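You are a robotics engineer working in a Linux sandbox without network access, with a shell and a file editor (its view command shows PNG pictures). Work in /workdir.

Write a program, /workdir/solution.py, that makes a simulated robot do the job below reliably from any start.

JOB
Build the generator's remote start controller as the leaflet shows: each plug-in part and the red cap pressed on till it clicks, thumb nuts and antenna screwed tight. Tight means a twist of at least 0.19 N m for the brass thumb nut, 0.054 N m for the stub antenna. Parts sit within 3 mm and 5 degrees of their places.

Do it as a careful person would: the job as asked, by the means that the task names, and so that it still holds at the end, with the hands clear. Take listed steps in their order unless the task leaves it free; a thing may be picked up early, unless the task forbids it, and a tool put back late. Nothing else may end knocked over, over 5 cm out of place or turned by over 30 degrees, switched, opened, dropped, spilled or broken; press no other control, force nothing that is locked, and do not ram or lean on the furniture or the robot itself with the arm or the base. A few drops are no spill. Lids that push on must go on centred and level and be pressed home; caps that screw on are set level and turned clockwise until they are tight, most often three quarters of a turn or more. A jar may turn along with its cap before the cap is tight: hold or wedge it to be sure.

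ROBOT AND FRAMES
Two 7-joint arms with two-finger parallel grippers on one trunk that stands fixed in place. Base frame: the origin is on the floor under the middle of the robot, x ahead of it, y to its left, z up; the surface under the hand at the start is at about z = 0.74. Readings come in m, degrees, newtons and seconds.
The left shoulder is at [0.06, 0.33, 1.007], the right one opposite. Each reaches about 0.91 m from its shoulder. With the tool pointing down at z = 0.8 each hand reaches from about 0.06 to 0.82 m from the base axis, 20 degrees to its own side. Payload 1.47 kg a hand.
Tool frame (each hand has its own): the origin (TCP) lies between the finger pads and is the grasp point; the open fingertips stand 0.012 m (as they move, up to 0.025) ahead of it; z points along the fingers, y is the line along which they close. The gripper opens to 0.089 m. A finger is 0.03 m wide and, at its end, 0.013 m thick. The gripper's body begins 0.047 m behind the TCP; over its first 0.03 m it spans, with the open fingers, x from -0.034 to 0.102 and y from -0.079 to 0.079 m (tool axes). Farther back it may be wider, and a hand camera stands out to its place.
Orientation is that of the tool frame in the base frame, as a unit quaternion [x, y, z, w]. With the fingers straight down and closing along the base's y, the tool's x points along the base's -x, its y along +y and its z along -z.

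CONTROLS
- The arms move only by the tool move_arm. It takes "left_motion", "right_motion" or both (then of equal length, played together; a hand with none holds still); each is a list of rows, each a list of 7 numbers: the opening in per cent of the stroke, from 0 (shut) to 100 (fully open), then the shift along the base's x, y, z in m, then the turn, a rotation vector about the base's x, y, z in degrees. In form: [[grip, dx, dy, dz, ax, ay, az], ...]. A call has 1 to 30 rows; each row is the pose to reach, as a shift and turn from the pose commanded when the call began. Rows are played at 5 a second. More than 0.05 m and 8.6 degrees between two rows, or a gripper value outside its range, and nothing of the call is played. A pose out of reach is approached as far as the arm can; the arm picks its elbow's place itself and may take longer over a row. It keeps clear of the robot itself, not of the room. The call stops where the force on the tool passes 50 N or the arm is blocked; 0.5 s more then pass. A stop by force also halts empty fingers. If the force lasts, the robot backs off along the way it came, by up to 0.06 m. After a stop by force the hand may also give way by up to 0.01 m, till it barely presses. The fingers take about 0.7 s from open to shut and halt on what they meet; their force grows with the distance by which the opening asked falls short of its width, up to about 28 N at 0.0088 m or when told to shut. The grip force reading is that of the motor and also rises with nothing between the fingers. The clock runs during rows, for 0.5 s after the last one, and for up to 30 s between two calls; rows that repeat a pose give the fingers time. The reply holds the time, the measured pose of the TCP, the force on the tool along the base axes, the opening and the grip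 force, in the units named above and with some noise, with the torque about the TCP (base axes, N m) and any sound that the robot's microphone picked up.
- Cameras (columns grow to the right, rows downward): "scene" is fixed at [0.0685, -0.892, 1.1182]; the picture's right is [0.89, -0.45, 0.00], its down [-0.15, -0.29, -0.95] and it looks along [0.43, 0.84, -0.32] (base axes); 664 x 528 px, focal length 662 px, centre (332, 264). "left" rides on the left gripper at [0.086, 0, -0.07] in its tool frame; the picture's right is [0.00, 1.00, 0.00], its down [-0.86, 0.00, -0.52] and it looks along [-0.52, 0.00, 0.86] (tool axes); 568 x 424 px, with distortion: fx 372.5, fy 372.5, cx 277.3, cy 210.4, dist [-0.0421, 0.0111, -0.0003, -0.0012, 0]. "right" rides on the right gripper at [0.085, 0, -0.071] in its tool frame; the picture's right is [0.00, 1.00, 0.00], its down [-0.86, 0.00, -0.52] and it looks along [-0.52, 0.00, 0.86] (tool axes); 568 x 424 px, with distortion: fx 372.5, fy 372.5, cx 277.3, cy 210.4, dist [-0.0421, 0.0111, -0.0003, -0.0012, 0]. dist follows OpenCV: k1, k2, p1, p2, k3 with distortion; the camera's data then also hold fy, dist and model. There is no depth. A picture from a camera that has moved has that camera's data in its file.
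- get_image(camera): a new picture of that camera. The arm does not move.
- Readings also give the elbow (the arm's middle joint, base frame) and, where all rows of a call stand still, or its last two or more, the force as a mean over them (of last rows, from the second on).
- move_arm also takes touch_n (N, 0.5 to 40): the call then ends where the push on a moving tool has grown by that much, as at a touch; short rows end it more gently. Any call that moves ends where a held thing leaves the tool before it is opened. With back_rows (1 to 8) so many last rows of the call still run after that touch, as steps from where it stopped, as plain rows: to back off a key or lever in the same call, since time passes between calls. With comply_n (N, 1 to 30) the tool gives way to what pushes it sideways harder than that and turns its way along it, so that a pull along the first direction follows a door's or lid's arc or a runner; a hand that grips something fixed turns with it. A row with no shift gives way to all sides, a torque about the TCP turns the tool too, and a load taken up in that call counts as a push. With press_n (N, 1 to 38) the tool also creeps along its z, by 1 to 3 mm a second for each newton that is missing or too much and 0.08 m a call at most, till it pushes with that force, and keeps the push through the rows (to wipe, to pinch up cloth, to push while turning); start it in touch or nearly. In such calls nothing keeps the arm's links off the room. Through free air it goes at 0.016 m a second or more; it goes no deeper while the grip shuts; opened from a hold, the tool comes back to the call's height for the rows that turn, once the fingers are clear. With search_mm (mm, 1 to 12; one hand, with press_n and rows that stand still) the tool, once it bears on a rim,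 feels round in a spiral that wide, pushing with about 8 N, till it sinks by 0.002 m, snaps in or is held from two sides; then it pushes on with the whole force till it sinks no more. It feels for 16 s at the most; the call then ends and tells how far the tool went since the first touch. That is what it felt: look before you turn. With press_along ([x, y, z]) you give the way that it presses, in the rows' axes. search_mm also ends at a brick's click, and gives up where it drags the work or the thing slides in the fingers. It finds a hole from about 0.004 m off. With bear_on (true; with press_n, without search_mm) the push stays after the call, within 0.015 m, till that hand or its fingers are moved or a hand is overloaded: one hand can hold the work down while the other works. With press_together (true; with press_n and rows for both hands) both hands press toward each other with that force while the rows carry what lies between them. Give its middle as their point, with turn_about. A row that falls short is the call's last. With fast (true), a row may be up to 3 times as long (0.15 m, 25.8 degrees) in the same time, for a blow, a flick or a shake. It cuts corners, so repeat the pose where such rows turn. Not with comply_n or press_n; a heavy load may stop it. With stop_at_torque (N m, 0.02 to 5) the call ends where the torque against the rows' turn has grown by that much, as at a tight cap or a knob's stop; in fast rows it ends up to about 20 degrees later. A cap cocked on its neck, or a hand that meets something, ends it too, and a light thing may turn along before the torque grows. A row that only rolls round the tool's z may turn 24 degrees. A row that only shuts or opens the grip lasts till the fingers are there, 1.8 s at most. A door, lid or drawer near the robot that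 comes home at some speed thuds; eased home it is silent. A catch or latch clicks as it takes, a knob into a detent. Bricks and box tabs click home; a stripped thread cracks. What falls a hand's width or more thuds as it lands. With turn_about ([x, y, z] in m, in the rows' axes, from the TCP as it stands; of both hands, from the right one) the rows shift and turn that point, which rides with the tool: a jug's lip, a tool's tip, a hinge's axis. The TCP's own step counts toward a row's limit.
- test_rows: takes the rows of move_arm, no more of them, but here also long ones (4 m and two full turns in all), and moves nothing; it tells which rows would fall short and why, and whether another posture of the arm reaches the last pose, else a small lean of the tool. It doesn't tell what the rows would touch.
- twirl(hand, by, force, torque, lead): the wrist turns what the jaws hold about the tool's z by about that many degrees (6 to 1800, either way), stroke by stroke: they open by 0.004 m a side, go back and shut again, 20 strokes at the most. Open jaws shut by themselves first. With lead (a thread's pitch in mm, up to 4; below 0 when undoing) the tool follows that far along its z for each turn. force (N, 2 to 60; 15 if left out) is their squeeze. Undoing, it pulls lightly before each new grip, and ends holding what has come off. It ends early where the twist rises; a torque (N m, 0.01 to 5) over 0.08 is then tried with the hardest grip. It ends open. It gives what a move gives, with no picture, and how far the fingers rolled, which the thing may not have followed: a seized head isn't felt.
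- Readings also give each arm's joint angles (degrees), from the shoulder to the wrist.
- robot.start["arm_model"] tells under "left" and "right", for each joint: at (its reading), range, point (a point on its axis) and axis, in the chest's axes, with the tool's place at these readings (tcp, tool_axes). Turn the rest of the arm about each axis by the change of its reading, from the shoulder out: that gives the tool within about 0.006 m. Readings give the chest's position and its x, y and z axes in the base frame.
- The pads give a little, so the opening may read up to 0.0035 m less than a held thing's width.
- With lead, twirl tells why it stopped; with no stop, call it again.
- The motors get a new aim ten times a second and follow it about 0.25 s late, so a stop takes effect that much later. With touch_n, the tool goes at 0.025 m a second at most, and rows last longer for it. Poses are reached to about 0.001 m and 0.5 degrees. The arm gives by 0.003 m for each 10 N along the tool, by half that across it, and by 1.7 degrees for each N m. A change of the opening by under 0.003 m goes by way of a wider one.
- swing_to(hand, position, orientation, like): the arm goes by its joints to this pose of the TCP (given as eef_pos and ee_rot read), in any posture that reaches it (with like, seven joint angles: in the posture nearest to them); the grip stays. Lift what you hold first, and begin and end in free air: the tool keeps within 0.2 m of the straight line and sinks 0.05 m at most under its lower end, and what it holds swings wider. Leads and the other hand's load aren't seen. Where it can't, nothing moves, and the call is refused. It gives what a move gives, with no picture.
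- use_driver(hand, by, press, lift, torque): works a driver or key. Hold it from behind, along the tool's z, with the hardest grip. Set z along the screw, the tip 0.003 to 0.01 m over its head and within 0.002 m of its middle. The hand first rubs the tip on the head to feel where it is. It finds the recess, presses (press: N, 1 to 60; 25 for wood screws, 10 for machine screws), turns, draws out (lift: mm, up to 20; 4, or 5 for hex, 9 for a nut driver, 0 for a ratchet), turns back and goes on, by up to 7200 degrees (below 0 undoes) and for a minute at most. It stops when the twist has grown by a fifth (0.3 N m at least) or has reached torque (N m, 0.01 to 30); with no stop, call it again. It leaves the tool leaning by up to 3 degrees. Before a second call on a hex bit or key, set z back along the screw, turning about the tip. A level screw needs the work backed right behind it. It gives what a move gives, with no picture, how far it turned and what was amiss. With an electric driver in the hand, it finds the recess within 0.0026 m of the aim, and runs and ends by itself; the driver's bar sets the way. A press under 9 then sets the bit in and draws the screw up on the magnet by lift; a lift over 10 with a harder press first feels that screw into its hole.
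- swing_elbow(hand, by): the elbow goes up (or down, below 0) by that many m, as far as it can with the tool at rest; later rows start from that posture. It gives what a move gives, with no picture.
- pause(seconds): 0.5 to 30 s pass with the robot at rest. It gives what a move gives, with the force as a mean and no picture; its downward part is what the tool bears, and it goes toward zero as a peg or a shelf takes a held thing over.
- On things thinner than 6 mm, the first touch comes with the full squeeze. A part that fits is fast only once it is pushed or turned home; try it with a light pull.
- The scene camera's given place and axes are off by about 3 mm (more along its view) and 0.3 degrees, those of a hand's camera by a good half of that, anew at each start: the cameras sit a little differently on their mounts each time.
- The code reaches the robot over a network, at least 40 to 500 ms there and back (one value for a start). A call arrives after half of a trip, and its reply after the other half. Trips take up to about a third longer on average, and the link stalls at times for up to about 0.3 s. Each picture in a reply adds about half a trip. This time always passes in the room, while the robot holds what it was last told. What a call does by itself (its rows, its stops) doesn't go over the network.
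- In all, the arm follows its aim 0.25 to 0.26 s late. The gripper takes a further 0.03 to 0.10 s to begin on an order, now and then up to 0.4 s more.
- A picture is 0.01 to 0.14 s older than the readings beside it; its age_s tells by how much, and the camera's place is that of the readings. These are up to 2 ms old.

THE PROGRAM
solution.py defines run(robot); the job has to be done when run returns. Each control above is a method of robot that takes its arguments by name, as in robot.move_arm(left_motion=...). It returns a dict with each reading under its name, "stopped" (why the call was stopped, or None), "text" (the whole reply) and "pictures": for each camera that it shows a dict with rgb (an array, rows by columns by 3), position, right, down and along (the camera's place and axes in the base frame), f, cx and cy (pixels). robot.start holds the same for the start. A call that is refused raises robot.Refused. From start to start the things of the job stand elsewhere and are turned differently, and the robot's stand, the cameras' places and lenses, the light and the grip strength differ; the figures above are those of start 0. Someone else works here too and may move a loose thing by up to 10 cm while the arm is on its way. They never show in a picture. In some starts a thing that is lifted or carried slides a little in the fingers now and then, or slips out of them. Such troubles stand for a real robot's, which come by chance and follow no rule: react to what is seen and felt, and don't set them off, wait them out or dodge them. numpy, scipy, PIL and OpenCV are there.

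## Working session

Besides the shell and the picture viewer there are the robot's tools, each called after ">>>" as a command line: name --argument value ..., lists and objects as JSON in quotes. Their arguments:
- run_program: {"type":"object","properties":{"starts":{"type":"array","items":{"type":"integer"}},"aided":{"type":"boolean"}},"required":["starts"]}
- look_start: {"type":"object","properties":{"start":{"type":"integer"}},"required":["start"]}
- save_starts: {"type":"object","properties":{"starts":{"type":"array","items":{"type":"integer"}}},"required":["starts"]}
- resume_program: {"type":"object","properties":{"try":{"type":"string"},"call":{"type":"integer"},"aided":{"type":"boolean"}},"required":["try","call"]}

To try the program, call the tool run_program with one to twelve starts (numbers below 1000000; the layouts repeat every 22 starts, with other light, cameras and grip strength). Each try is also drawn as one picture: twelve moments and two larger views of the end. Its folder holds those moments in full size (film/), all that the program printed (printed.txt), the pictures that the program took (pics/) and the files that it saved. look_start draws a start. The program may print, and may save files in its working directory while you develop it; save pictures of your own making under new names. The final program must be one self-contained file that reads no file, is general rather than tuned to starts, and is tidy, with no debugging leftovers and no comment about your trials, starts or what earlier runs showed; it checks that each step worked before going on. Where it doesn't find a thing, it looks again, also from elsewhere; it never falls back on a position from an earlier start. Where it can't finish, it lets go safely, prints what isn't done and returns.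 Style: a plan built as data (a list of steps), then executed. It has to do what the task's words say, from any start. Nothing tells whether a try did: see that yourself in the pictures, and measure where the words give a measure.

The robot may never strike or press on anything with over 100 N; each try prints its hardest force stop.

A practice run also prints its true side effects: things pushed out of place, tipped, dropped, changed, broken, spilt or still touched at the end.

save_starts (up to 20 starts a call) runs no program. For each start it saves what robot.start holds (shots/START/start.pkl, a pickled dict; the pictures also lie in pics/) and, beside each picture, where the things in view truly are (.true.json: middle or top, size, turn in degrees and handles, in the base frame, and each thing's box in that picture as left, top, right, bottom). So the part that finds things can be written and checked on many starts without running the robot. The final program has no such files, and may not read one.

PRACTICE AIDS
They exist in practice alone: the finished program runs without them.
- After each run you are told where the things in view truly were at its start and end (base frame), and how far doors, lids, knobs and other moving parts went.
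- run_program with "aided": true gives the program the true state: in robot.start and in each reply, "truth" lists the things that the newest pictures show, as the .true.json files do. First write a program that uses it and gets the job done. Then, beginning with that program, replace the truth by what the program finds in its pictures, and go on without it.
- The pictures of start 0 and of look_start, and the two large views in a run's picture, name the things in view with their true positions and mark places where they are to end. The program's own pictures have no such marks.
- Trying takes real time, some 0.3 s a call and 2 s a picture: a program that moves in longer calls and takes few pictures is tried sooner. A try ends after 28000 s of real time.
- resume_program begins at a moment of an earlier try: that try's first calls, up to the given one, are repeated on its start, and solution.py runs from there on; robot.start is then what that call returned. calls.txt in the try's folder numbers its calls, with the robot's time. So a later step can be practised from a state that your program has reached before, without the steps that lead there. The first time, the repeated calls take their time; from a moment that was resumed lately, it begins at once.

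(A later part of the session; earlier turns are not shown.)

View /workdir/v/a.png

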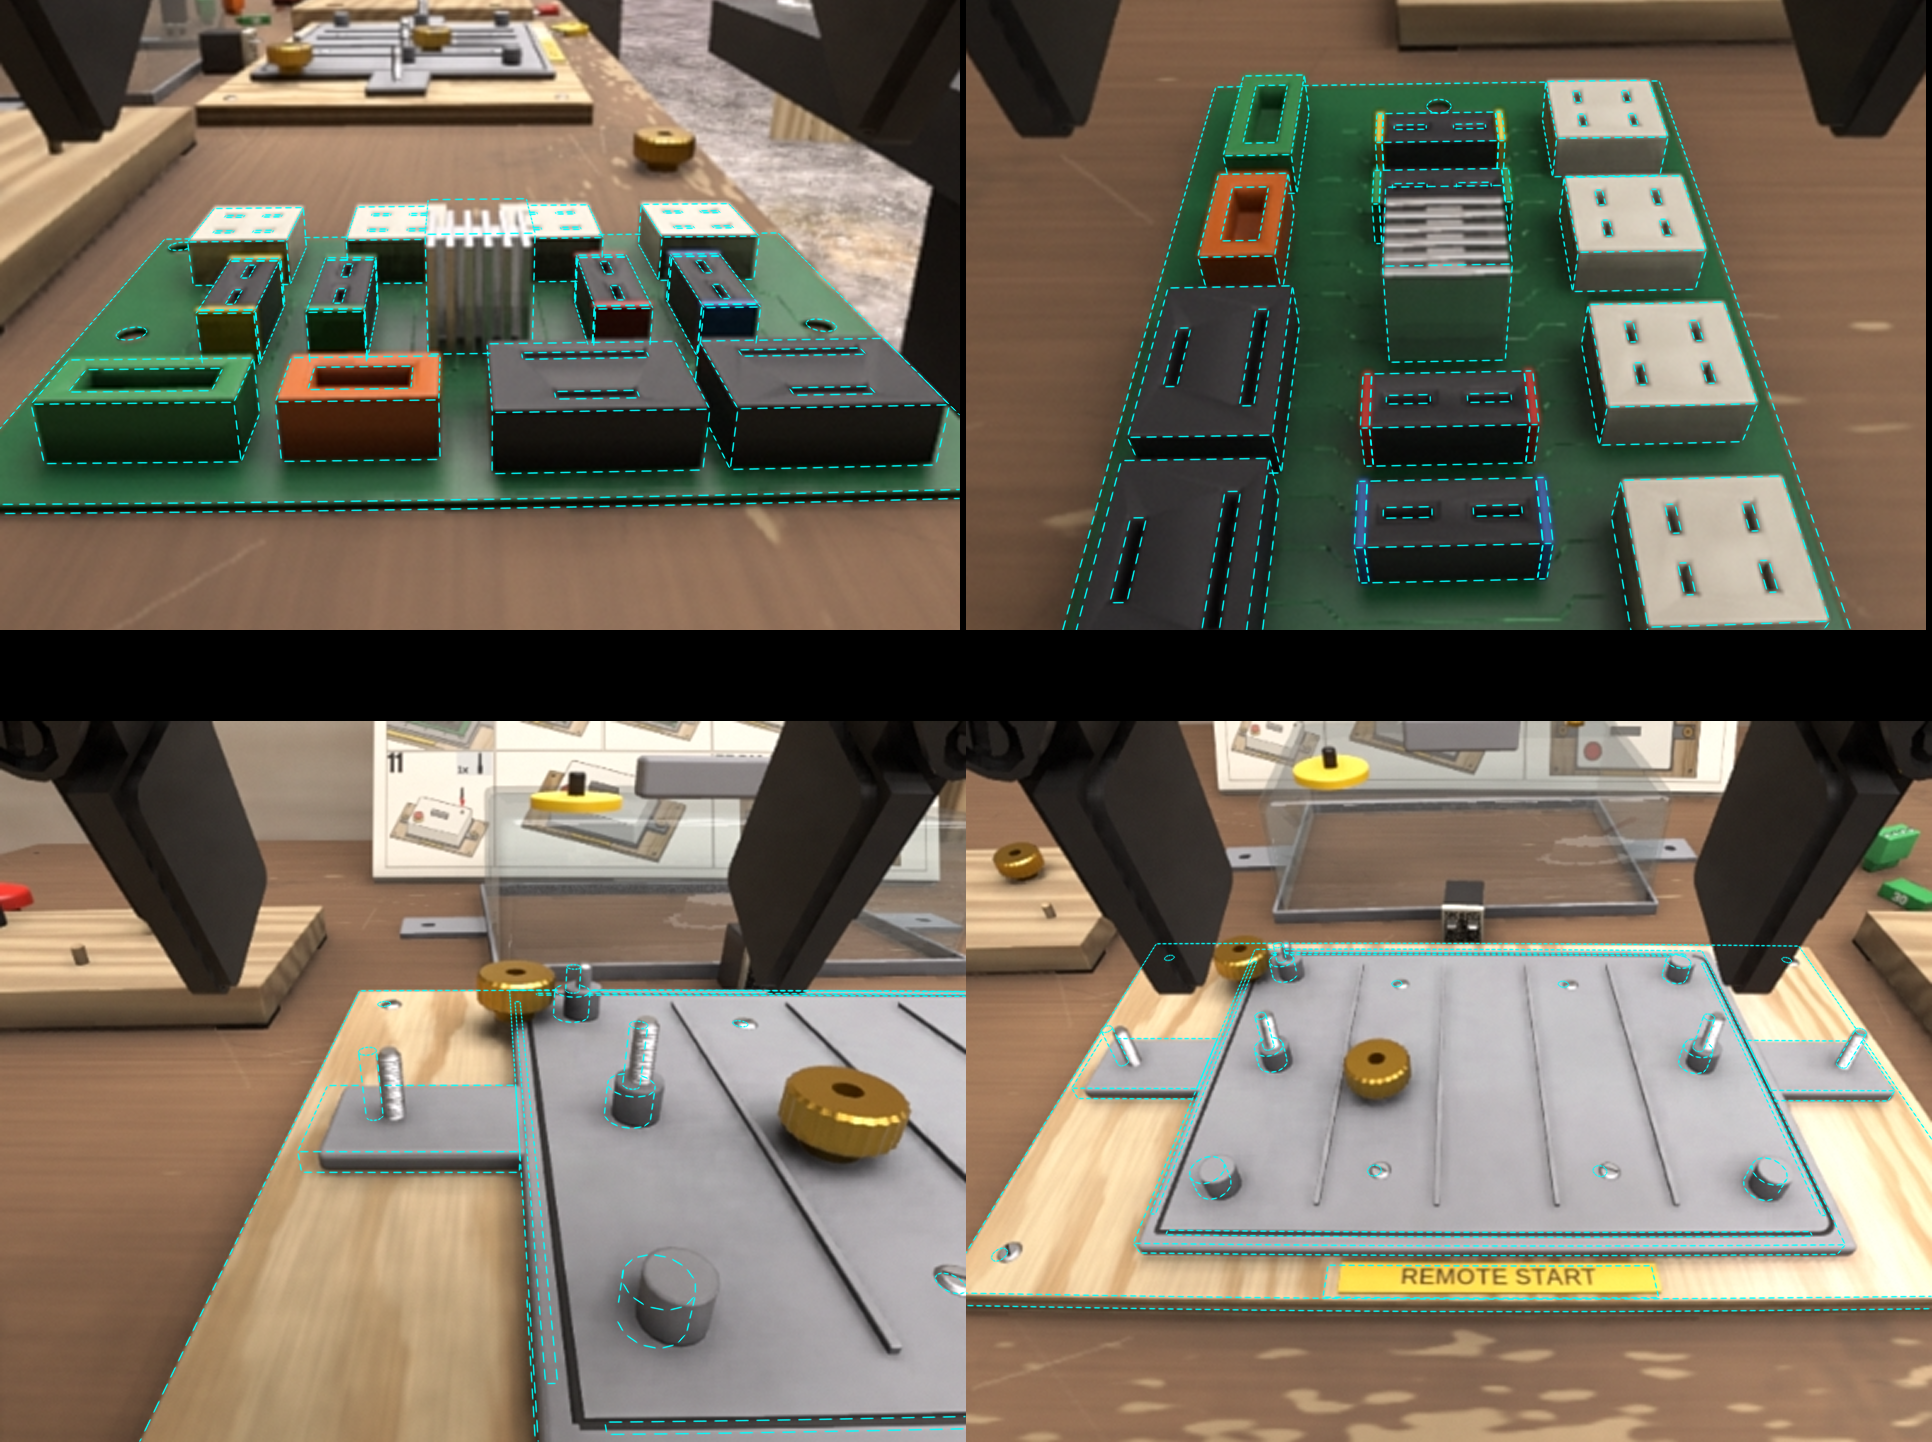

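```bash
cd /workdir && ls && ls src runs && wc -l src/*.py *.py && cat src/a_geom.py src/kin.py
```

```text
crops.py
dev.py
dims0.pkl
m_board.py
mont.py
pics
runs
shots
solution.py
src
start0
t_kin.py
v
x_common.py
x_geo.py
x_survey.py
runs:
003_start0
004_start0
004_start1
004_start17
004_start3
005_start0
005_start16
005_start17
005_start19
005_start20
005_start21

src:
a_geom.py
b_shape.py
c_view.py
kin.py
  101 src/a_geom.py
  102 src/b_shape.py
  141 src/c_view.py
   65 src/kin.py
   11 crops.py
   77 dev.py
   47 m_board.py
   15 mont.py
  292 solution.py
   16 t_kin.py
   55 x_common.py
   71 x_geo.py
   39 x_survey.py
 1032 total
import itertools
import math

import cv2
import numpy as np
from scipy import ndimage
from scipy.spatial import ConvexHull
from scipy.spatial.transform import Rotation

MM = 1e-3
X, Y, Z = np.eye(3)


# ---------------------------------------------------------------- poses

def unit(v):
    v = np.asarray(v, float)
    return v / np.maximum(np.linalg.norm(v, axis=-1, keepdims=True), 1e-12)


def rot(axis, degrees):
    return Rotation.from_rotvec(unit(axis) * math.radians(degrees)).as_matrix()


def pose(R=None, p=(0, 0, 0)):
    T = np.eye(4)
    if R is not None:
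        T[:3, :3] = R
    T[:3, 3] = p
    return T


def shift(x=0.0, y=0.0, z=0.0):
    return pose(p=(x, y, z))


def turn(axis, degrees):
    return pose(rot(axis, degrees))


def inv(T):
    return np.linalg.inv(T)


def apply(T, points):
    """Points (n x 3, or one) under a pose or under a stack of poses."""
    points = np.asarray(points, float)
    if points.ndim == 1:
        return T[..., :3, :3] @ points + T[..., :3, 3]
    return points @ np.swapaxes(T[..., :3, :3], -1, -2) + T[..., None, :3, 3]


def rotvec(R):
    return Rotation.from_matrix(R).as_rotvec()


def angle_between(A, B):
    """Degrees between the orientations of two poses."""
    cosine = (np.einsum('...ij,...ij->...', A[..., :3, :3], B[..., :3, :3]) - 1) / 2
    return np.degrees(np.arccos(np.clip(cosine, -1, 1)))


def distance(A, B):
    return np.linalg.norm(A[..., :3, 3] - B[..., :3, 3], axis=-1)


def tilt_of(T):
    """Degrees by which a pose's z leans from the vertical."""
    return np.degrees(np.arccos(np.clip(T[..., 2, 2], -1, 1)))


def yaw_of(T):
    return math.degrees(math.atan2(T[1, 0], T[0, 0]))


def nudge(T, step):
    """A pose shifted by step[:3] and turned about its own origin by step[3:] (outer axes)."""
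    step = np.asarray(step, float)
    out = np.array(np.broadcast_to(T, step.shape[:-1] + (4, 4)))
    spin = Rotation.from_rotvec(step[..., 3:].reshape(-1, 3)).as_matrix()
    out[..., :3, :3] = spin.reshape(step.shape[:-1] + (3, 3)) @ out[..., :3, :3]
    out[..., :3, 3] += step[..., :3]
    return out


def step_between(A, B):
    return np.r_[B[:3, 3] - A[:3, 3], rotvec(B[:3, :3] @ A[:3, :3].T)]


def align(a, b):
    """The smallest rotation that takes direction a to direction b."""
    a, b = unit(a), unit(b)
    axis = np.cross(a, b)
    if np.linalg.norm(axis) < 1e-8:
        axis = np.cross(a, X if abs(a[0]) < 0.9 else Y)
    return rot(axis, math.degrees(math.acos(np.clip(a @ b, -1, 1))))


def heading(degrees):
    return np.array([math.cos(math.radians(degrees)), math.sin(math.radians(degrees)), 0.0])

# ---------------------------------------------------------------- arm kinematics

class Kinematics:
    """One arm's forward and inverse kinematics, for many poses at once (joints in degrees)."""

    def __init__(self, model, chest):
        self.zero = np.array(model['at'], float)
        self.limits = np.array(model['range'], float)
        self.points = apply(chest, np.array(model['point'], float))
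        self.axes = unit(np.array(model['axis'], float)) @ chest[:3, :3].T
        tool_axes = Rotation.from_matrix(np.array(model['tool_axes'], float).T).as_matrix()
        self.tool = chest @ pose(tool_axes, model['tcp'])
        self.shoulder = self.points[0]
        self.cross = np.array([np.cross(np.eye(3), a) for a in self.axes])

    def forward(self, joints):
        """Tool poses, and the points and directions of the joints' axes."""
        angles = np.radians(joints - self.zero)
        T = np.tile(np.eye(4), (len(joints), 1, 1))
        points, axes = np.empty((2, len(joints), 7, 3))
        for i, K in enumerate(self.cross):
            points[:, i] = apply(T, self.points[i])
            axes[:, i] = T[:, :3, :3] @ self.axes[i]
            a = angles[:, i, None, None]
            link = np.tile(np.eye(4), (len(joints), 1, 1))
            link[:, :3, :3] += np.sin(a) * K + (1 - np.cos(a)) * (K @ K)
            link[:, :3, 3] = self.points[i] - link[:, :3, :3] @ self.points[i]
            T = T @ link
        return T @ self.tool, points, axes

    def seeds(self, targets):
        """Elbow-up postures that point the arm at the targets."""
        wrist = targets[:, :3, 3] - 0.25 * targets[:, :3, 2] - self.shoulder
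        joints = np.tile([0.0, 30, 0, 100, 0, 50, 0], (len(targets), 1))
        joints[:, 0] = np.degrees(np.arctan2(wrist[:, 1], wrist[:, 0])) * np.sign(self.axes[0, 2])
        T, _, axes = self.forward(joints)
        sine = np.einsum('ni,ni->n', np.cross(T[:, :3, 1], targets[:, :3, 1]), axes[:, 6])
        cosine = np.einsum('ni,ni->n', T[:, :3, 1], targets[:, :3, 1])
        joints[:, 6] = np.degrees(np.arctan2(sine, cosine))
        return joints

    def inverse(self, targets, start=None, rounds=40):
        """Postures for a stack of tool poses, and whether each pose is reached."""
        joints = self.seeds(targets) if start is None else np.array(np.broadcast_to(start, (len(targets), 7)), float)
        low, high = self.limits[:, 0] + 6, self.limits[:, 1] - 6
        low[3] = 36
        weight = np.array([1, 1, 0.5, 1, 1, 1, 1.0])
        for k in range(rounds):
            T, points, axes = self.forward(joints)
            spin = Rotation.from_matrix(targets[:, :3, :3] @ T[:, :3, :3].transpose(0, 2, 1)).as_rotvec()
            error = np.hstack([targets[:, :3, 3] - T[:, :3, 3], 0.25 * spin])
            J = np.concatenate([np.cross(axes, T[:, None, :3, 3] - points), 0.25 * axes], 2).transpose(0, 2, 1) * weight
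            pull = np.zeros_like(joints)
            if start is None and k < rounds - 10:
                pull[:, 2] = 0.5 * np.radians(35 - joints[:, 2])
            error_left = error - np.einsum('nij,nj->ni', J, pull)
            gram = J @ J.transpose(0, 2, 1) + 2e-4 * np.eye(6)
            step = (pull + np.einsum('nji,nj->ni', J, np.linalg.solve(gram, error_left[..., None])[..., 0])) * weight
            step *= np.minimum(1, 0.4 / np.maximum(np.abs(step).max(1, keepdims=True), 1e-9))
            joints += np.degrees(step)
            joints[:, :6] = np.clip(joints[:, :6], low[:6], high[:6])
        if start is None:
            joints[:, 6] = (joints[:, 6] + 180) % 360 - 180
        return joints, (np.linalg.norm(error, axis=1) < 1e-3) & (np.abs(joints[:, 6]) < high[6])
```

```bash
cd /workdir && cat src/b_shape.py src/c_view.py
```

```text
# ---------------------------------------------------------------- shapes (given in mm)

class Solid:
    """A convex solid between two level polygons. Flat ones are marks on a surface."""

    def __init__(self, lower, upper, material, smooth=False):
        n = len(lower)
        self.material, self.smooth = material, smooth
        self.corners = v = np.vstack([lower, upper]) * MM
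        ring = np.arange(n)
        after, before = np.roll(ring, -1), np.roll(ring, 1)
        sides = unit(np.cross(v[after] - v[ring], v[ring + n] - v[ring]))
        self.normals = np.vstack([sides, -Z, Z])
        self.offsets = np.r_[np.sum(sides * v[:n], 1), -v[0, 2], v[n, 2]]
        self.faces = [[i, j, j + n, i + n] for i, j in zip(ring, after)] + [list(ring), list(ring + n)]
        # each edge: its two corners, its two faces, and whether it shows only as an outline
        self.edges = np.vstack([np.c_[ring, after, ring, 0 * ring + n, 0 * ring],
                                np.c_[ring + n, after + n, ring, 0 * ring + n + 1, 0 * ring],
                                np.c_[ring, ring + n, before, ring, 0 * ring + smooth]])
        self.flat = np.ptp(v, axis=0).min() < 0.15 * MM


def box(material, width, depth, z0, z1, x=0.0, y=0.0):
    outline = np.array([(-1, -1), (1, -1), (1, 1), (-1, 1)]) * (width / 2, depth / 2) + (x, y)
    return Solid(np.c_[outline, [z0] * 4], np.c_[outline, [z1] * 4], material)


def disc(material, diameter, z0, z1, x=0.0, y=0.0, top=None):
    a = np.linspace(0, 2 * np.pi, 24 if diameter > 12 else 12, endpoint=False)
    ring = np.c_[np.cos(a), np.sin(a)] / 2
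    return Solid(np.c_[ring * diameter + (x, y), 0 * a + z0], np.c_[ring * (top or diameter) + (x, y), 0 * a + z1],
                 material, smooth=True)


class Hull:
    """The planes of several convex solids, to tell what they hide or contain."""

    def __init__(self, placed):
        placed = [(s, T) for s, T in placed if not s.flat]
        self.empty = not placed
        if placed:
            self.normals = np.vstack([s.normals @ T[:3, :3].T for s, T in placed]).astype(np.float32)
            self.offsets = np.concatenate([s.offsets + s.normals @ T[:3, :3].T @ T[:3, 3] for s, T in placed]).astype(np.float32)
            self.first = np.cumsum([0] + [len(s.normals) for s, _ in placed[:-1]])

    def depth(self, points):
        """How deep each point lies inside (below 0: outside)."""
        if self.empty:
            return np.full(len(points), -1.0)
        out = self.normals @ points.T.astype(np.float32) - self.offsets[:, None]
        return -np.maximum.reduceat(out, self.first).min(0)

    def hides(self, points, eye, margin=-0.1 * MM):
        if self.empty or not len(points):
            return np.zeros(len(points), bool)
        here = self.normals @ points.T.astype(np.float32) - (self.offsets[:, None] + np.float32(margin))
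        there = (self.normals @ eye.astype(np.float32) - self.offsets - np.float32(margin))[:, None]
        slope = there - here
        t = -here / np.where(np.abs(slope) < 1e-9, np.float32(1e-9), slope)
        enters = np.maximum.reduceat(np.where(slope < 0, t, 0), self.first)
        leaves = np.minimum.reduceat(np.where(slope >= 0, t, 1), self.first)
        return (np.maximum(enters, 0) < np.minimum(leaves, 1)).any(0)


class Shape:
    """A thing made of solids, with points along its edges for fitting it to pictures."""

    def __init__(self, solids, pitch=2.0):
        self.solids = solids
        self.hull = Hull([(s, np.eye(4)) for s in solids])
        self.corners = np.vstack([s.corners for s in solids])
        self.low, self.high = self.corners.min(0), self.corners.max(0)
        self.middle = (self.low + self.high) / 2
        self.radius = np.linalg.norm(self.corners - self.middle, axis=1).max()
        rows = []
        for k, s in enumerate(solids):
            for i, j, f, g, outline in s.edges:
                a, b = s.corners[i], s.corners[j]
                length = np.linalg.norm(b - a)
                if length < 0.5 * MM or (s.flat and not self.faces_outward(s, f, g)):
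                    continue
                n = max(1, round(length / (pitch * MM)))
                for t in (np.arange(n) + 0.5) / n:
                    rows.append(np.r_[a + t * (b - a), (b - a) / length, s.normals[f], s.normals[g], outline, length / n, k, i, j, t])
        rows = np.array(rows)
        rows = rows[self.hull.depth(rows[:, :3]) < 0.1 * MM]
        self.points, self.tangents, self.one_side, self.other_side = np.split(rows[:, :12], 4, axis=1)
        self.outline_only, self.lengths = rows[:, 12] > 0, rows[:, 13]
        self.source = rows[:, 14:]

    def faces_outward(self, mark, *faces):
        thin = np.abs(mark.normals[list(faces), np.argmin(np.ptp(mark.corners, axis=0))]) > 0.9
        probe = mark.corners.mean(0) + 0.3 * MM * mark.normals[list(faces)]
        return np.any(thin & (self.hull.depth(probe) < 0))

    def edges_seen(self, eye):
        """The edge points that show from a place given in the shape's own frame."""
        sight = unit(eye - self.points)
        a, b = np.sum(sight * self.one_side, 1), np.sum(sight * self.other_side, 1)
        seen = np.flatnonzero(np.where(self.outline_only, a * b < 0, np.maximum(a, b) > 0.05))
        return seen[~self.hull.hides(self.points[seen], eye)]

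# ---------------------------------------------------------------- pictures

class Camera:
    """A hand camera and the correction to its stated place."""

    def __init__(self):
        self.fix = np.eye(4)
        self.balance = np.ones(3)


class View:
    def __init__(self, picture, camera):
        self.rgb, self.camera = np.ascontiguousarray(picture['rgb']), camera
        axes = np.array([picture['right'], picture['down'], picture['along']], float).T
        self.stated = pose(Rotation.from_matrix(axes).as_matrix(), picture['position'])
        self.f = np.array([picture['f'], picture.get('fy', picture['f'])], np.float32)
        self.centre = np.array([picture['cx'], picture['cy']], np.float32)
        self.dist = [float(d) for d in picture.get('dist', [0] * 5)]
        self.size = np.array(self.rgb.shape[1::-1])
        self.blockers = []

    @property
    def place(self):
        return self.stated @ self.camera.fix

    def pixels(self, local):
        """Pixels of points given in the camera's frame."""
        z = np.maximum(local[..., 2], 1e-3)
        x, y = local[..., 0] / z, local[..., 1] / z
        k1, k2, p1, p2, k3 = self.dist
        r = np.minimum(x * x + y * y, 1.5)
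        radial = 1 + r * (k1 + r * (k2 + r * k3)) + 2 * (p1 * y + p2 * x)
        return np.stack([x * radial + p2 * r, y * radial + p1 * r], -1) * self.f + self.centre

    def project(self, points):
        return self.pixels(apply(inv(self.place), points))

    def inside(self, uv, border=3):
        return np.all((uv >= border) & (uv < self.size - border), -1)


def sample(image, uv, border=0):
    """An image's values at pixels (rows x columns x 2)."""
    return cv2.remap(image, uv.astype(np.float32), None, cv2.INTER_LINEAR, borderValue=border)


def edge_matches(shape, T, view, reach, hull=None):
    """Pairs the shape's visible edge points with the picture's edges within `reach` pixels."""
    place = view.place
    seen = shape.edges_seen(apply(inv(T), place[:3, 3]))
    points = apply(T, shape.points[seen])
    local = apply(inv(place), points)
    uv = view.pixels(local)
    keep = view.inside(uv, reach + 3) & (local[:, 2] > 0.03)
    for blocker in view.blockers + ([hull] if hull else []):
        keep[keep] = ~blocker.hides(points[keep], place[:3, 3], margin=0.3 * MM)
    if keep.sum() < 3:
        return None
    seen, points, local, uv = seen[keep], points[keep], local[keep], uv[keep]
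    along = view.pixels(local + shape.lengths[seen, None] * shape.tangents[seen] @ (place[:3, :3].T @ T[:3, :3]).T) - uv
    length = np.linalg.norm(along, axis=1)
    along = unit(along)
    across = along[:, ::-1] * (1, -1)
    steps = np.arange(-2 * reach - 2, 2 * reach + 3) / 2
    lines = uv[:, None] + steps[:, None] * across[:, None]
    side = (along * np.minimum(length / 3, 1.5)[:, None])[:, None]
    colours = sum(sample(view.rgb, lines + k * side).astype(np.float32) for k in (-1, 0, 1)) / 3
    slope = np.linalg.norm(colours[:, 2:] - colours[:, :-2], axis=2)
    slope = cv2.GaussianBlur(slope, (3, 1), 0.7)
    left, mid, right = slope[:, :-2], slope[:, 1:-1], slope[:, 2:]
    merit = np.sqrt(mid) * np.exp(-0.5 * (steps[2:-2] / (0.7 * reach)) ** 2) * ((mid >= left) & (mid > right))
    best = np.arange(len(uv)), merit.argmax(1)
    curve = np.minimum(left[best] - 2 * mid[best] + right[best], -1e-6)
    miss = steps[2:-2][best[1]] + 0.25 * np.clip((left[best] - right[best]) / curve, -1, 1)
    strength = np.where(merit[best] > 0, mid[best] ** 2 / (mid[best] ** 2 + 10.0 ** 2), 0)
    pull = np.c_[across, -np.sum(across * local[:, :2], 1) / local[:, 2]] * (view.f[0] / local[:, 2:])
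    return dict(seen=seen, points=points, local=local, pull=pull, miss=miss, strength=strength, length=length, uv=uv)


def robust_weights(match, reach):
    return match['strength'] * np.minimum(match['length'], 4) / (1 + (match['miss'] / (0.3 * reach)) ** 2) ** 2


def pose_columns(match, view, origin):
    """How a shift and a turn about `origin` move the matched points across their edges."""
    pull = match['pull'] @ view.place[:3, :3].T
    return np.hstack([pull, np.cross(match['points'] - origin, pull)])


def fit_edges(shape, T, views, reaches=(4, 3, 2, 2), hull=None, sigma=None, anchor=None):
    """The pose at which the shape's edges lie on those of the pictures.

    `sigma` (three shifts, three turns) holds it near `anchor`, which is the first pose unless given."""
    anchor = T if anchor is None else anchor
    stiffness = 1 / np.asarray([0.01] * 3 + [0.5] * 3 if sigma is None else sigma) ** 2
    centre = shift(*shape.middle)
    for reach in reaches:
        H, g = np.diag(stiffness), stiffness * step_between(T @ centre, anchor @ centre)
        for view in views:
            match = edge_matches(shape, T, view, reach, hull)
            if match:
                J, w = pose_columns(match, view, apply(T, shape.middle)), robust_weights(match, reach)
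                H, g = H + J.T @ (J * w[:, None]), g + J.T @ (w * match['miss'])
        T = nudge(T @ centre, np.linalg.solve(H, g)) @ inv(centre)
    return T


def edge_support(shape, T, views, hull=None):
    """The length of the shape's edges, in pixels, that the pictures confirm, and that they should show."""
    found = total = 0.0
    for view in views:
        match = edge_matches(shape, T, view, 2, hull)
        if match:
            found += np.sum(match['length'] * match['strength'] * np.exp(-0.5 * (match['miss'] / 0.8) ** 2))
            total += match['length'].sum()
    return found, total


def calibrate(placed, views, reaches=(9, 7, 5, 4, 3, 3, 2, 2)):
    """Fits the cameras' corrections together with the poses of level things; gives the new poses."""
    cameras = list({id(v.camera): v.camera for v in views}.values())
    poses = [T for _, T in placed]
    n = 6 * (len(poses) + len(cameras))
    sigma = np.r_[np.tile([0.02, 0.02, 0.01, 1e-6, 1e-6, 0.2], len(poses)), np.tile([0.002] * 3 + [0.004] * 3, len(cameras))]
    for reach in reaches:
        H, g = np.diag(1 / sigma ** 2), np.zeros(n)
        g[6 * len(poses):] = np.concatenate([step_between(c.fix, np.eye(4)) for c in cameras]) / sigma[6 * len(poses):] ** 2
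        for (k, (shape, _)), view in itertools.product(enumerate(placed), views):
            match = edge_matches(shape, poses[k], view, reach)
            if match:
                c = len(poses) + cameras.index(view.camera)
                J = np.hstack([pose_columns(match, view, poses[k][:3, 3]), -match['pull'], -np.cross(match['local'], match['pull'])])
                w, slots = robust_weights(match, reach), np.r_[6 * k:6 * k + 6, 6 * c:6 * c + 6]
                H[np.ix_(slots, slots)] += J.T @ (J * w[:, None])
                g[slots] += J.T @ (w * match['miss'])
        steps = np.linalg.solve(H, g).reshape(-1, 6)
        poses = [nudge(T, step) for T, step in zip(poses, steps)]
        for camera, step in zip(cameras, steps[len(poses):]):
            camera.fix = camera.fix @ nudge(np.eye(4), step)
    return poses
```

```bash
cd /workdir && cat dev.py m_board.py x_common.py mont.py
```

```text
import json,glob,pickle,time,sys,os
for _f in ['a_geom','b_shape','c_view']: exec(open(f'/workdir/src/{_f}.py').read())
from mont import mont
np.set_printoptions(precision=3,suppress=True,linewidth=170)
def load_view(f,cam):
    p=json.load(open(f[:-4]+'.json')); p['rgb']=cv2.imread(f)[...,::-1]
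    v=View(p,cam); v.name=f; return v
def load_run(d,start=False):
    cams={h:Camera() for h in('left','right')}
    return [load_view(f,cams[f[:-4].split('_')[-1]]) for f in sorted(glob.glob(d+'/pics/*.png')) if 'scene' not in f and (start or '/000_' not in f)],cams
def truth(st):
    th={}
    for c in ['scene','left','right']:
        for t in json.load(open(f'/workdir/shots/{st%22}/pics/000_{c}.true.json'))['things']: th[(t['name'],tuple(t['centre']))]=t
    return list(th.values())
def ortho(view,T,xr,yr,z=0,res=0.25,grid=10):
    xs=np.arange(xr[0],xr[1],res); ys=np.arange(yr[1],yr[0],-res)
    P=np.stack(np.broadcast_arrays(xs[None],ys[:,None],z),-1)*MM
    uv=view.project(apply(T,P.reshape(-1,3))).reshape(len(ys),len(xs),2)
    im=cv2.remap(view.rgb,uv.astype(np.float32),None,cv2.INTER_CUBIC)[...,::-1].copy()
    if grid:
        for x in range(int(np.ceil(xr[0]/grid))*grid,xr[1],grid):
            u=int((x-xr[0])/res)
            for y in range(int(np.ceil(yr[0]/grid))*grid,yr[1],grid):
                cv2.drawMarker(im,(u,int((yr[1]-y)/res)),(255,0,255),cv2.MARKER_CROSS,4)
                if x==0: cv2.putText(im,str(y),(2,int((yr[1]-y)/res)+4),0,0.35,(0,255,255))
            cv2.putText(im,str(x),(u-8,10),0,0.35,(0,255,255))
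    return im
def overlay(view,items,scale=3,half=None,hull=None,centre=None):
    im=view.rgb[...,::-1]; o=np.zeros(2)
    if half:
        s,T=items[0]; c=view.project(apply(T,s.middle) if centre is None else centre); o=np.round(c-half)
        im=cv2.warpAffine(np.ascontiguousarray(im),np.array([[1,0,-o[0]],[0,1,-o[1]]]),(2*half,2*half))
    im=cv2.resize(im,None,fx=scale,fy=scale,interpolation=cv2.INTER_CUBIC)
    for k,(s,T) in enumerate(items):
        seen=s.edges_seen(apply(inv(T),view.place[:3,3]))
        P=s.points[seen]; d=s.tangents[seen]*s.lengths[seen,None]*0.3
        a=(view.project(apply(T,P-d))-o+0.5)*scale-0.5; b=(view.project(apply(T,P+d))-o+0.5)*scale-0.5
        for p,q in zip(a,b):
            if np.abs(p).max()<5000: cv2.line(im,tuple((p*16).astype(int)),tuple((q*16).astype(int)),[(255,255,0),(255,0,255),(0,255,255)][k%3],1,cv2.LINE_AA,4)
    return im
def fit_dims(build,par,insts,free,reaches=(4,3,3,2,2,2),level=False,cal=True,prior=1.5,verbose=True):
    """insts: list of [T, views]; par: dict name->mm"""
    cams=list({id(v.camera):v.camera for _,vs in insts for v in vs}.values())
    p0=dict(par); par=dict(par)
    for reach in reaches:
        S=build(par)
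        def pts(S2):
            src=S.source; k,i,j,t=src[:,0].astype(int),src[:,1].astype(int),src[:,2].astype(int),src[:,3:]
            first=np.cumsum([0]+[len(s.corners) for s in S2.solids])[k]
            return S2.corners[first+i]*(1-t)+S2.corners[first+j]*t
        D=np.array([(pts(build({**par,n:par[n]+0.01}))-S.points)/0.01 for n in free]).reshape(len(free),-1,3)
        nf=len(free); n=nf+6*len(insts)+6*len(cams)
        sig=np.r_[[prior]*nf,np.tile([0.02]*3+([1e-6,1e-6] if level else [0.3,0.3])+[0.3],len(insts)),np.tile([0.002]*3+[0.004]*3 if cal else [1e-7]*6,len(cams))]
        H=np.diag(1/sig**2); g=np.zeros(n); g[:nf]=[(p0[k]-par[k])/prior**2 for k in free]
        if cal: g[nf+6*len(insts):]=np.concatenate([step_between(c.fix,np.eye(4)) for c in cams])/sig[nf+6*len(insts):]**2
        res=[]
        for k,(T,vs) in enumerate(insts):
            for v in vs:
                m=edge_matches(S,T,v,reach)
                if not m: continue
                pl=m['pull']@v.place[:3,:3].T@T[:3,:3]
                J=np.hstack([np.einsum('fni,ni->nf',D[:,m['seen']],pl),pose_columns(m,v,T[:3,3]),-m['pull'],-np.cross(m['local'],m['pull'])])
                c=cams.index(v.camera)+len(insts)
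                sl=np.r_[0:nf,nf+6*k:nf+6*k+6,nf+6*c:nf+6*c+6]; w=robust_weights(m,reach)
                H[np.ix_(sl,sl)]+=J.T@(J*w[:,None]); g[sl]+=J.T@(w*m['miss']); res.append(np.abs(m['miss'][m['strength']>0.5]))
        st=np.linalg.solve(H,g)
        for k,nm in enumerate(free): par[nm]+=st[k]
        st=st[nf:].reshape(-1,6)
        for k in range(len(insts)): insts[k][0]=nudge(insts[k][0],st[k])
        for c,s in zip(cams,st[len(insts):]): c.fix=c.fix@nudge(np.eye(4),s)
    if verbose:
        print('median miss',np.median(np.concatenate(res)).round(3),', '.join('%s=%.2f'%(k,par[k]) for k in free))
        for T,_ in insts: print('  pose',(T[:3,3]*1000).round(2),round(yaw_of(T),2),tilt_of(T).round(1))
        if cal:
            for c in cams: print('  cam',step_between(np.eye(4),c.fix)*np.r_[[1000]*3,[57.3]*3])
    return par
exec(open('dev.py').read())
def board(p):
    t=p['t']; s=[box('g',p['W'],p['D'],0,t)]
    for x in (-p['hx'],p['hx']): s.append(disc('h',p['hd'],t,t+.05,x,0))
    s.append(disc('h',p['hd'],t,t+.05,p['kx'],p['ky']))
    for i in range(4):
        x=p['r%d'%i]; s.append(box('c',p['rw'],p['rd'],t,p['rz'],x,p['ry']))
        for a in(-1,1):
            for b in(-1,1): s.append(box('k',p['sw'],p['sd'],p['rz'],p['rz']+.05,x+a*p['sx'],p['ry']+b*p['sy']))
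        x=p['f%d'%i]; s.append(box('k',p['fw'],p['fd'],t,p['fz'],x,p['fy']))
        for b in(-1,1):
            s.append(box('y',p['fw'],p['fe'],t,p['fz'],x,p['fy']+b*(p['fd']+p['fe'])/2))
            s.append(box('k',p['fsw'],p['fsd'],p['fz'],p['fz']+.05,x,p['fy']+b*p['fsy']))
    for i in range(2):
        x=p['t%d'%i]; s.append(box('g',p['tw%d'%i],p['td'],t,p['tz'],x,p['ty']))
        s.append(box('k',p['pw%d'%i],p['pd'],p['tz'],p['tz']+.05,x,p['ty']))
        x=p['m%d'%i]; s.append(box('k',p['mw'],p['md'],t,p['mz'],x,p['my']))
        s.append(box('k',p['ml'],p['mt'],p['mz'],p['mz']+.05,x,p['my']+p['msy']))
        s.append(box('k',p['ms'],p['mt'],p['mz'],p['mz']+.05,x,p['my']-p['msy']))
    s.append(box('w',p['kw'],p['kd'],t,p['kz']))
    return Shape(s,3)
pb=dict(t=2,W=200,D=140,hx=87,hd=8,kx=-93,ky=62,r0=-66,r1=-22,r2=22,r3=66,rw=28,rd=30,rz=12,ry=46.5,sw=5.5,sd=2,sx=5.5,sy=7,f0=-58,f1=-33,f2=33,f3=58,fw=14,fd=31,fe=2,fz=12,fy=0,fsw=2,fsd=9,fsy=8,t0=-66,t1=-24,tw0=38,tw1=31,td=18,tz=12,ty=-48,pw0=28,pw1=21,pd=9,m0=21,m1=66,mw=40,md=28,mz=12,my=-48,ml=26,ms=16,mt=2.5,msy=8,kw=26,kd=28,kz=30)
def base(p):
    z=p['pz']; s=[box('w',p['W'],p['D'],0,p['wz']),box('g',p['pw'],p['pd'],p['wz'],z)]
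    for a in(-1,1):
        s.append(box('g',p['ex']-p['pw']/2,p['ed'],p['wz'],z,a*(p['ex']+p['pw']/2)/2))
        s.append(disc('m',p['sd'],z,p['ez'],a*p['esx']))
        s.append(disc('g',p['qd'],z,p['qz'],a*p['sx'])); s.append(disc('m',p['sd'],p['qz'],p['sz'],a*p['sx']))
        for b in(-1,1):
            s.append(disc('g',p['qd'],z,p['qz'],a*p['qx'],b*p['qy']))
            s.append(disc('m',p['cd'],z,z+.05,a*p['cx'],b*p['cy']))
            s.append(disc('m',p['cd'],p['wz'],p['wz']+.05,a*p['wx'],b*p['wy']))
        s.append(box('k',p['gt'],p['gd']-14,z,z+.05,a*p['gw']/2)); s.append(box('k',p['gw']-14,p['gt'],z,z+.05,0,a*p['gd']/2))
    s.append(disc('m',p['kd'],p['qz'],p['kz'],-p['qx'],p['qy']))
    s.append(box('y',p['lw'],p['ld'],p['wz'],p['wz']+.05,0,p['ly']))
    return Shape(s,3)
pq=dict(W=340,D=200,wz=12,pz=16,pw=229,pd=170,ex=162,ed=31,sd=5,ez=34,esx=150,qd=12,qz=24,sx=87,sz=40,qx=93,qy=62,cd=7,cx=40,cy=55,wx=159,wy=85,gt=2,gd=161,gw=221,kd=5,kz=32,lw=100,ld=11,ly=-93)
if __name__=='__main__':
    V,c=load_run('runs/005_start0')
    Tb=pose(rot(Z,-179),(0.454,0.464,0.74)); Tq=pose(rot(Z,-90),(0.4945,0.055,0.74))
    Tb,Tq=calibrate([(board(pb),Tb),(base(pq),Tq)],V,(12,10,8,7,6,5,4,3))
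    I=[[Tb,V[:10]]]
    pb=fit_dims(board,pb,I,[k for k in pb if k not in('W','D','t')],level=True,reaches=(5,4,4,3,3,2,2,2,2))
    J=[[Tq,V[10:]]]
    pq=fit_dims(base,pq,J,list(pq),level=True,reaches=(8,6,5,4,4,3,3,2,2,2,2),cal=False,prior=3)
    mont([overlay(V[9],[(board(pb),I[0][0])],2.4,200)[130:-200],overlay(V[1],[(board(pb),I[0][0])],2.4,200)[130:-200],overlay(V[17],[(base(pq),J[0][0])],1.7),overlay(V[12],[(base(pq),J[0][0])],1.7)],'v/a.png',2,1,1)
    pickle.dump((pb,pq,c['left'].fix),open('dims0.pkl','wb'))
import time,json
LOG=open('log.txt','w')
def log(*a):
    print(*a,file=LOG,flush=True)
np.set_printoptions(precision=4,suppress=True,linewidth=170)
def cam_pose(target, dist, elev, az):
    a=heading(az)*math.cos(math.radians(elev))-Z*math.sin(math.radians(elev))
    r=heading(az+90)
    return pose(np.array([r,np.cross(a,r),a]).T,np.array(target)-dist*a)
def tool_of(r,h):
    return pose(Rotation.from_quat(r[h+'_ee_rot']).as_matrix(),r[h+'_eef_pos'])
def cam_of(p):
    return pose(Rotation.from_matrix(np.array([p['right'],p['down'],p['along']]).T).as_matrix(),p['position'])
def down(yaw,p,tilt=0):
    return pose(rot(Z,yaw)@rot(Y,180+tilt),p)
class Ex:
    def __init__(s,robot):
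        s.robot=robot; d=s.r=robot.start
        chest=pose(np.array(d['chest axes']).T,d['chest position'])
        am=d.get('arm_model') or __import__('pickle').load(open('/workdir/shots/0/start.pkl','rb'))['arm_model']
        s.K={h:Kinematics(am[h],chest) for h in ('left','right')}
        s.M={h:pose(np.array([[0,1,0],[-0.8563,0,-0.5166],[-0.5166,0,0.8563]]).T,(0.086,0,-0.07)) for h in s.K}
        s.grip={h:100 for h in s.K}
        s.truth=d.get('truth')
    def thing(s,name):
        return [t for t in s.truth if t['name']==name]
    def upd(s,r,h,what):
        s.r=r
        extra=[l for l in r['text'].split('\n') if not l.startswith(('left_','right_','chest','time_s','left j','right j'))]
        log(what,h,r['time_s'],r['stopped'],'p',r[h+'_eef_pos'],'F',r[h+'_contact_force'],'T',r[h+'_torque'],'gap',r[h+'_finger_gap'],r[h+'_grasp_force'],extra)
        return r
    def go(s,h,T):
        q,ok=s.K[h].inverse(T[None])
        try:
            s.upd(s.robot.swing_to(hand=h,position=T[:3,3].tolist(),orientation=Rotation.from_matrix(T[:3,:3]).as_quat().tolist(),like=q[0].tolist()),h,'swing')
        except s.robot.Refused as e:
            log('refused',ok,q.round(),e); return False
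        return True
    def look(s,h,*a):
        if s.go(h,cam_pose(*a)@inv(s.M[h])):
            s.pic(h,a)
    def pic(s,h,note=''):
        r=s.robot.get_image(camera=h); log('pic',h,s.r['time_s'],note)
        if r.get('truth'): s.truth=r['truth']
        return r
    def tool(s,h): return tool_of(s.r,h)
    def move(s,h,T=None,grip=None,speed=0.2,hold=0,**kw):
        if grip is not None: s.grip[h]=grip
        st=np.zeros(6) if T is None else step_between(s.tool(h),T)
        n=max(1,int(np.ceil(max(np.linalg.norm(st[:3])/(speed*0.2),np.degrees(np.linalg.norm(st[3:]))/8))))
        rows=[[float(s.grip[h])]+(st[:3]*i/n).tolist()+np.degrees(st[3:]*i/n).tolist() for i in range(1,n+1)]
        rows+=[rows[-1]]*hold
        return s.upd(s.robot.move_arm(**{h+'_motion':rows},**kw),h,'move')
    def rel(s,h,d,**kw):
        return s.move(h,shift(*d)@s.tool(h),**kw)
import cv2, numpy as np, sys
def mont(files,out,cols=2,scale=1.6,rot=False,label=True):
    ims=[]
    for f in files:
        im=cv2.imread(f) if isinstance(f,str) else f
        if rot: im=im[::-1,::-1].copy()
        im=cv2.resize(im,None,fx=scale,fy=scale,interpolation=cv2.INTER_CUBIC if scale>1 else cv2.INTER_AREA)
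        if label and isinstance(f,str): cv2.putText(im,f.split('/')[-1],(5,15),0,0.5,(0,255,255),1)
        ims.append(im)
    h=max(i.shape[0] for i in ims); w=max(i.shape[1] for i in ims)
    ims=[np.pad(i,((0,h-i.shape[0]),(0,w-i.shape[1]),(0,0))) for i in ims]
    while len(ims)%cols: ims.append(np.zeros_like(ims[0]))
    cv2.imwrite(out,np.vstack([np.hstack(ims[i:i+cols]) for i in range(0,len(ims),cols)]))
if __name__=='__main__':
    mont(sys.argv[5:],sys.argv[1],int(sys.argv[2]),float(sys.argv[3]),int(sys.argv[4]))
```

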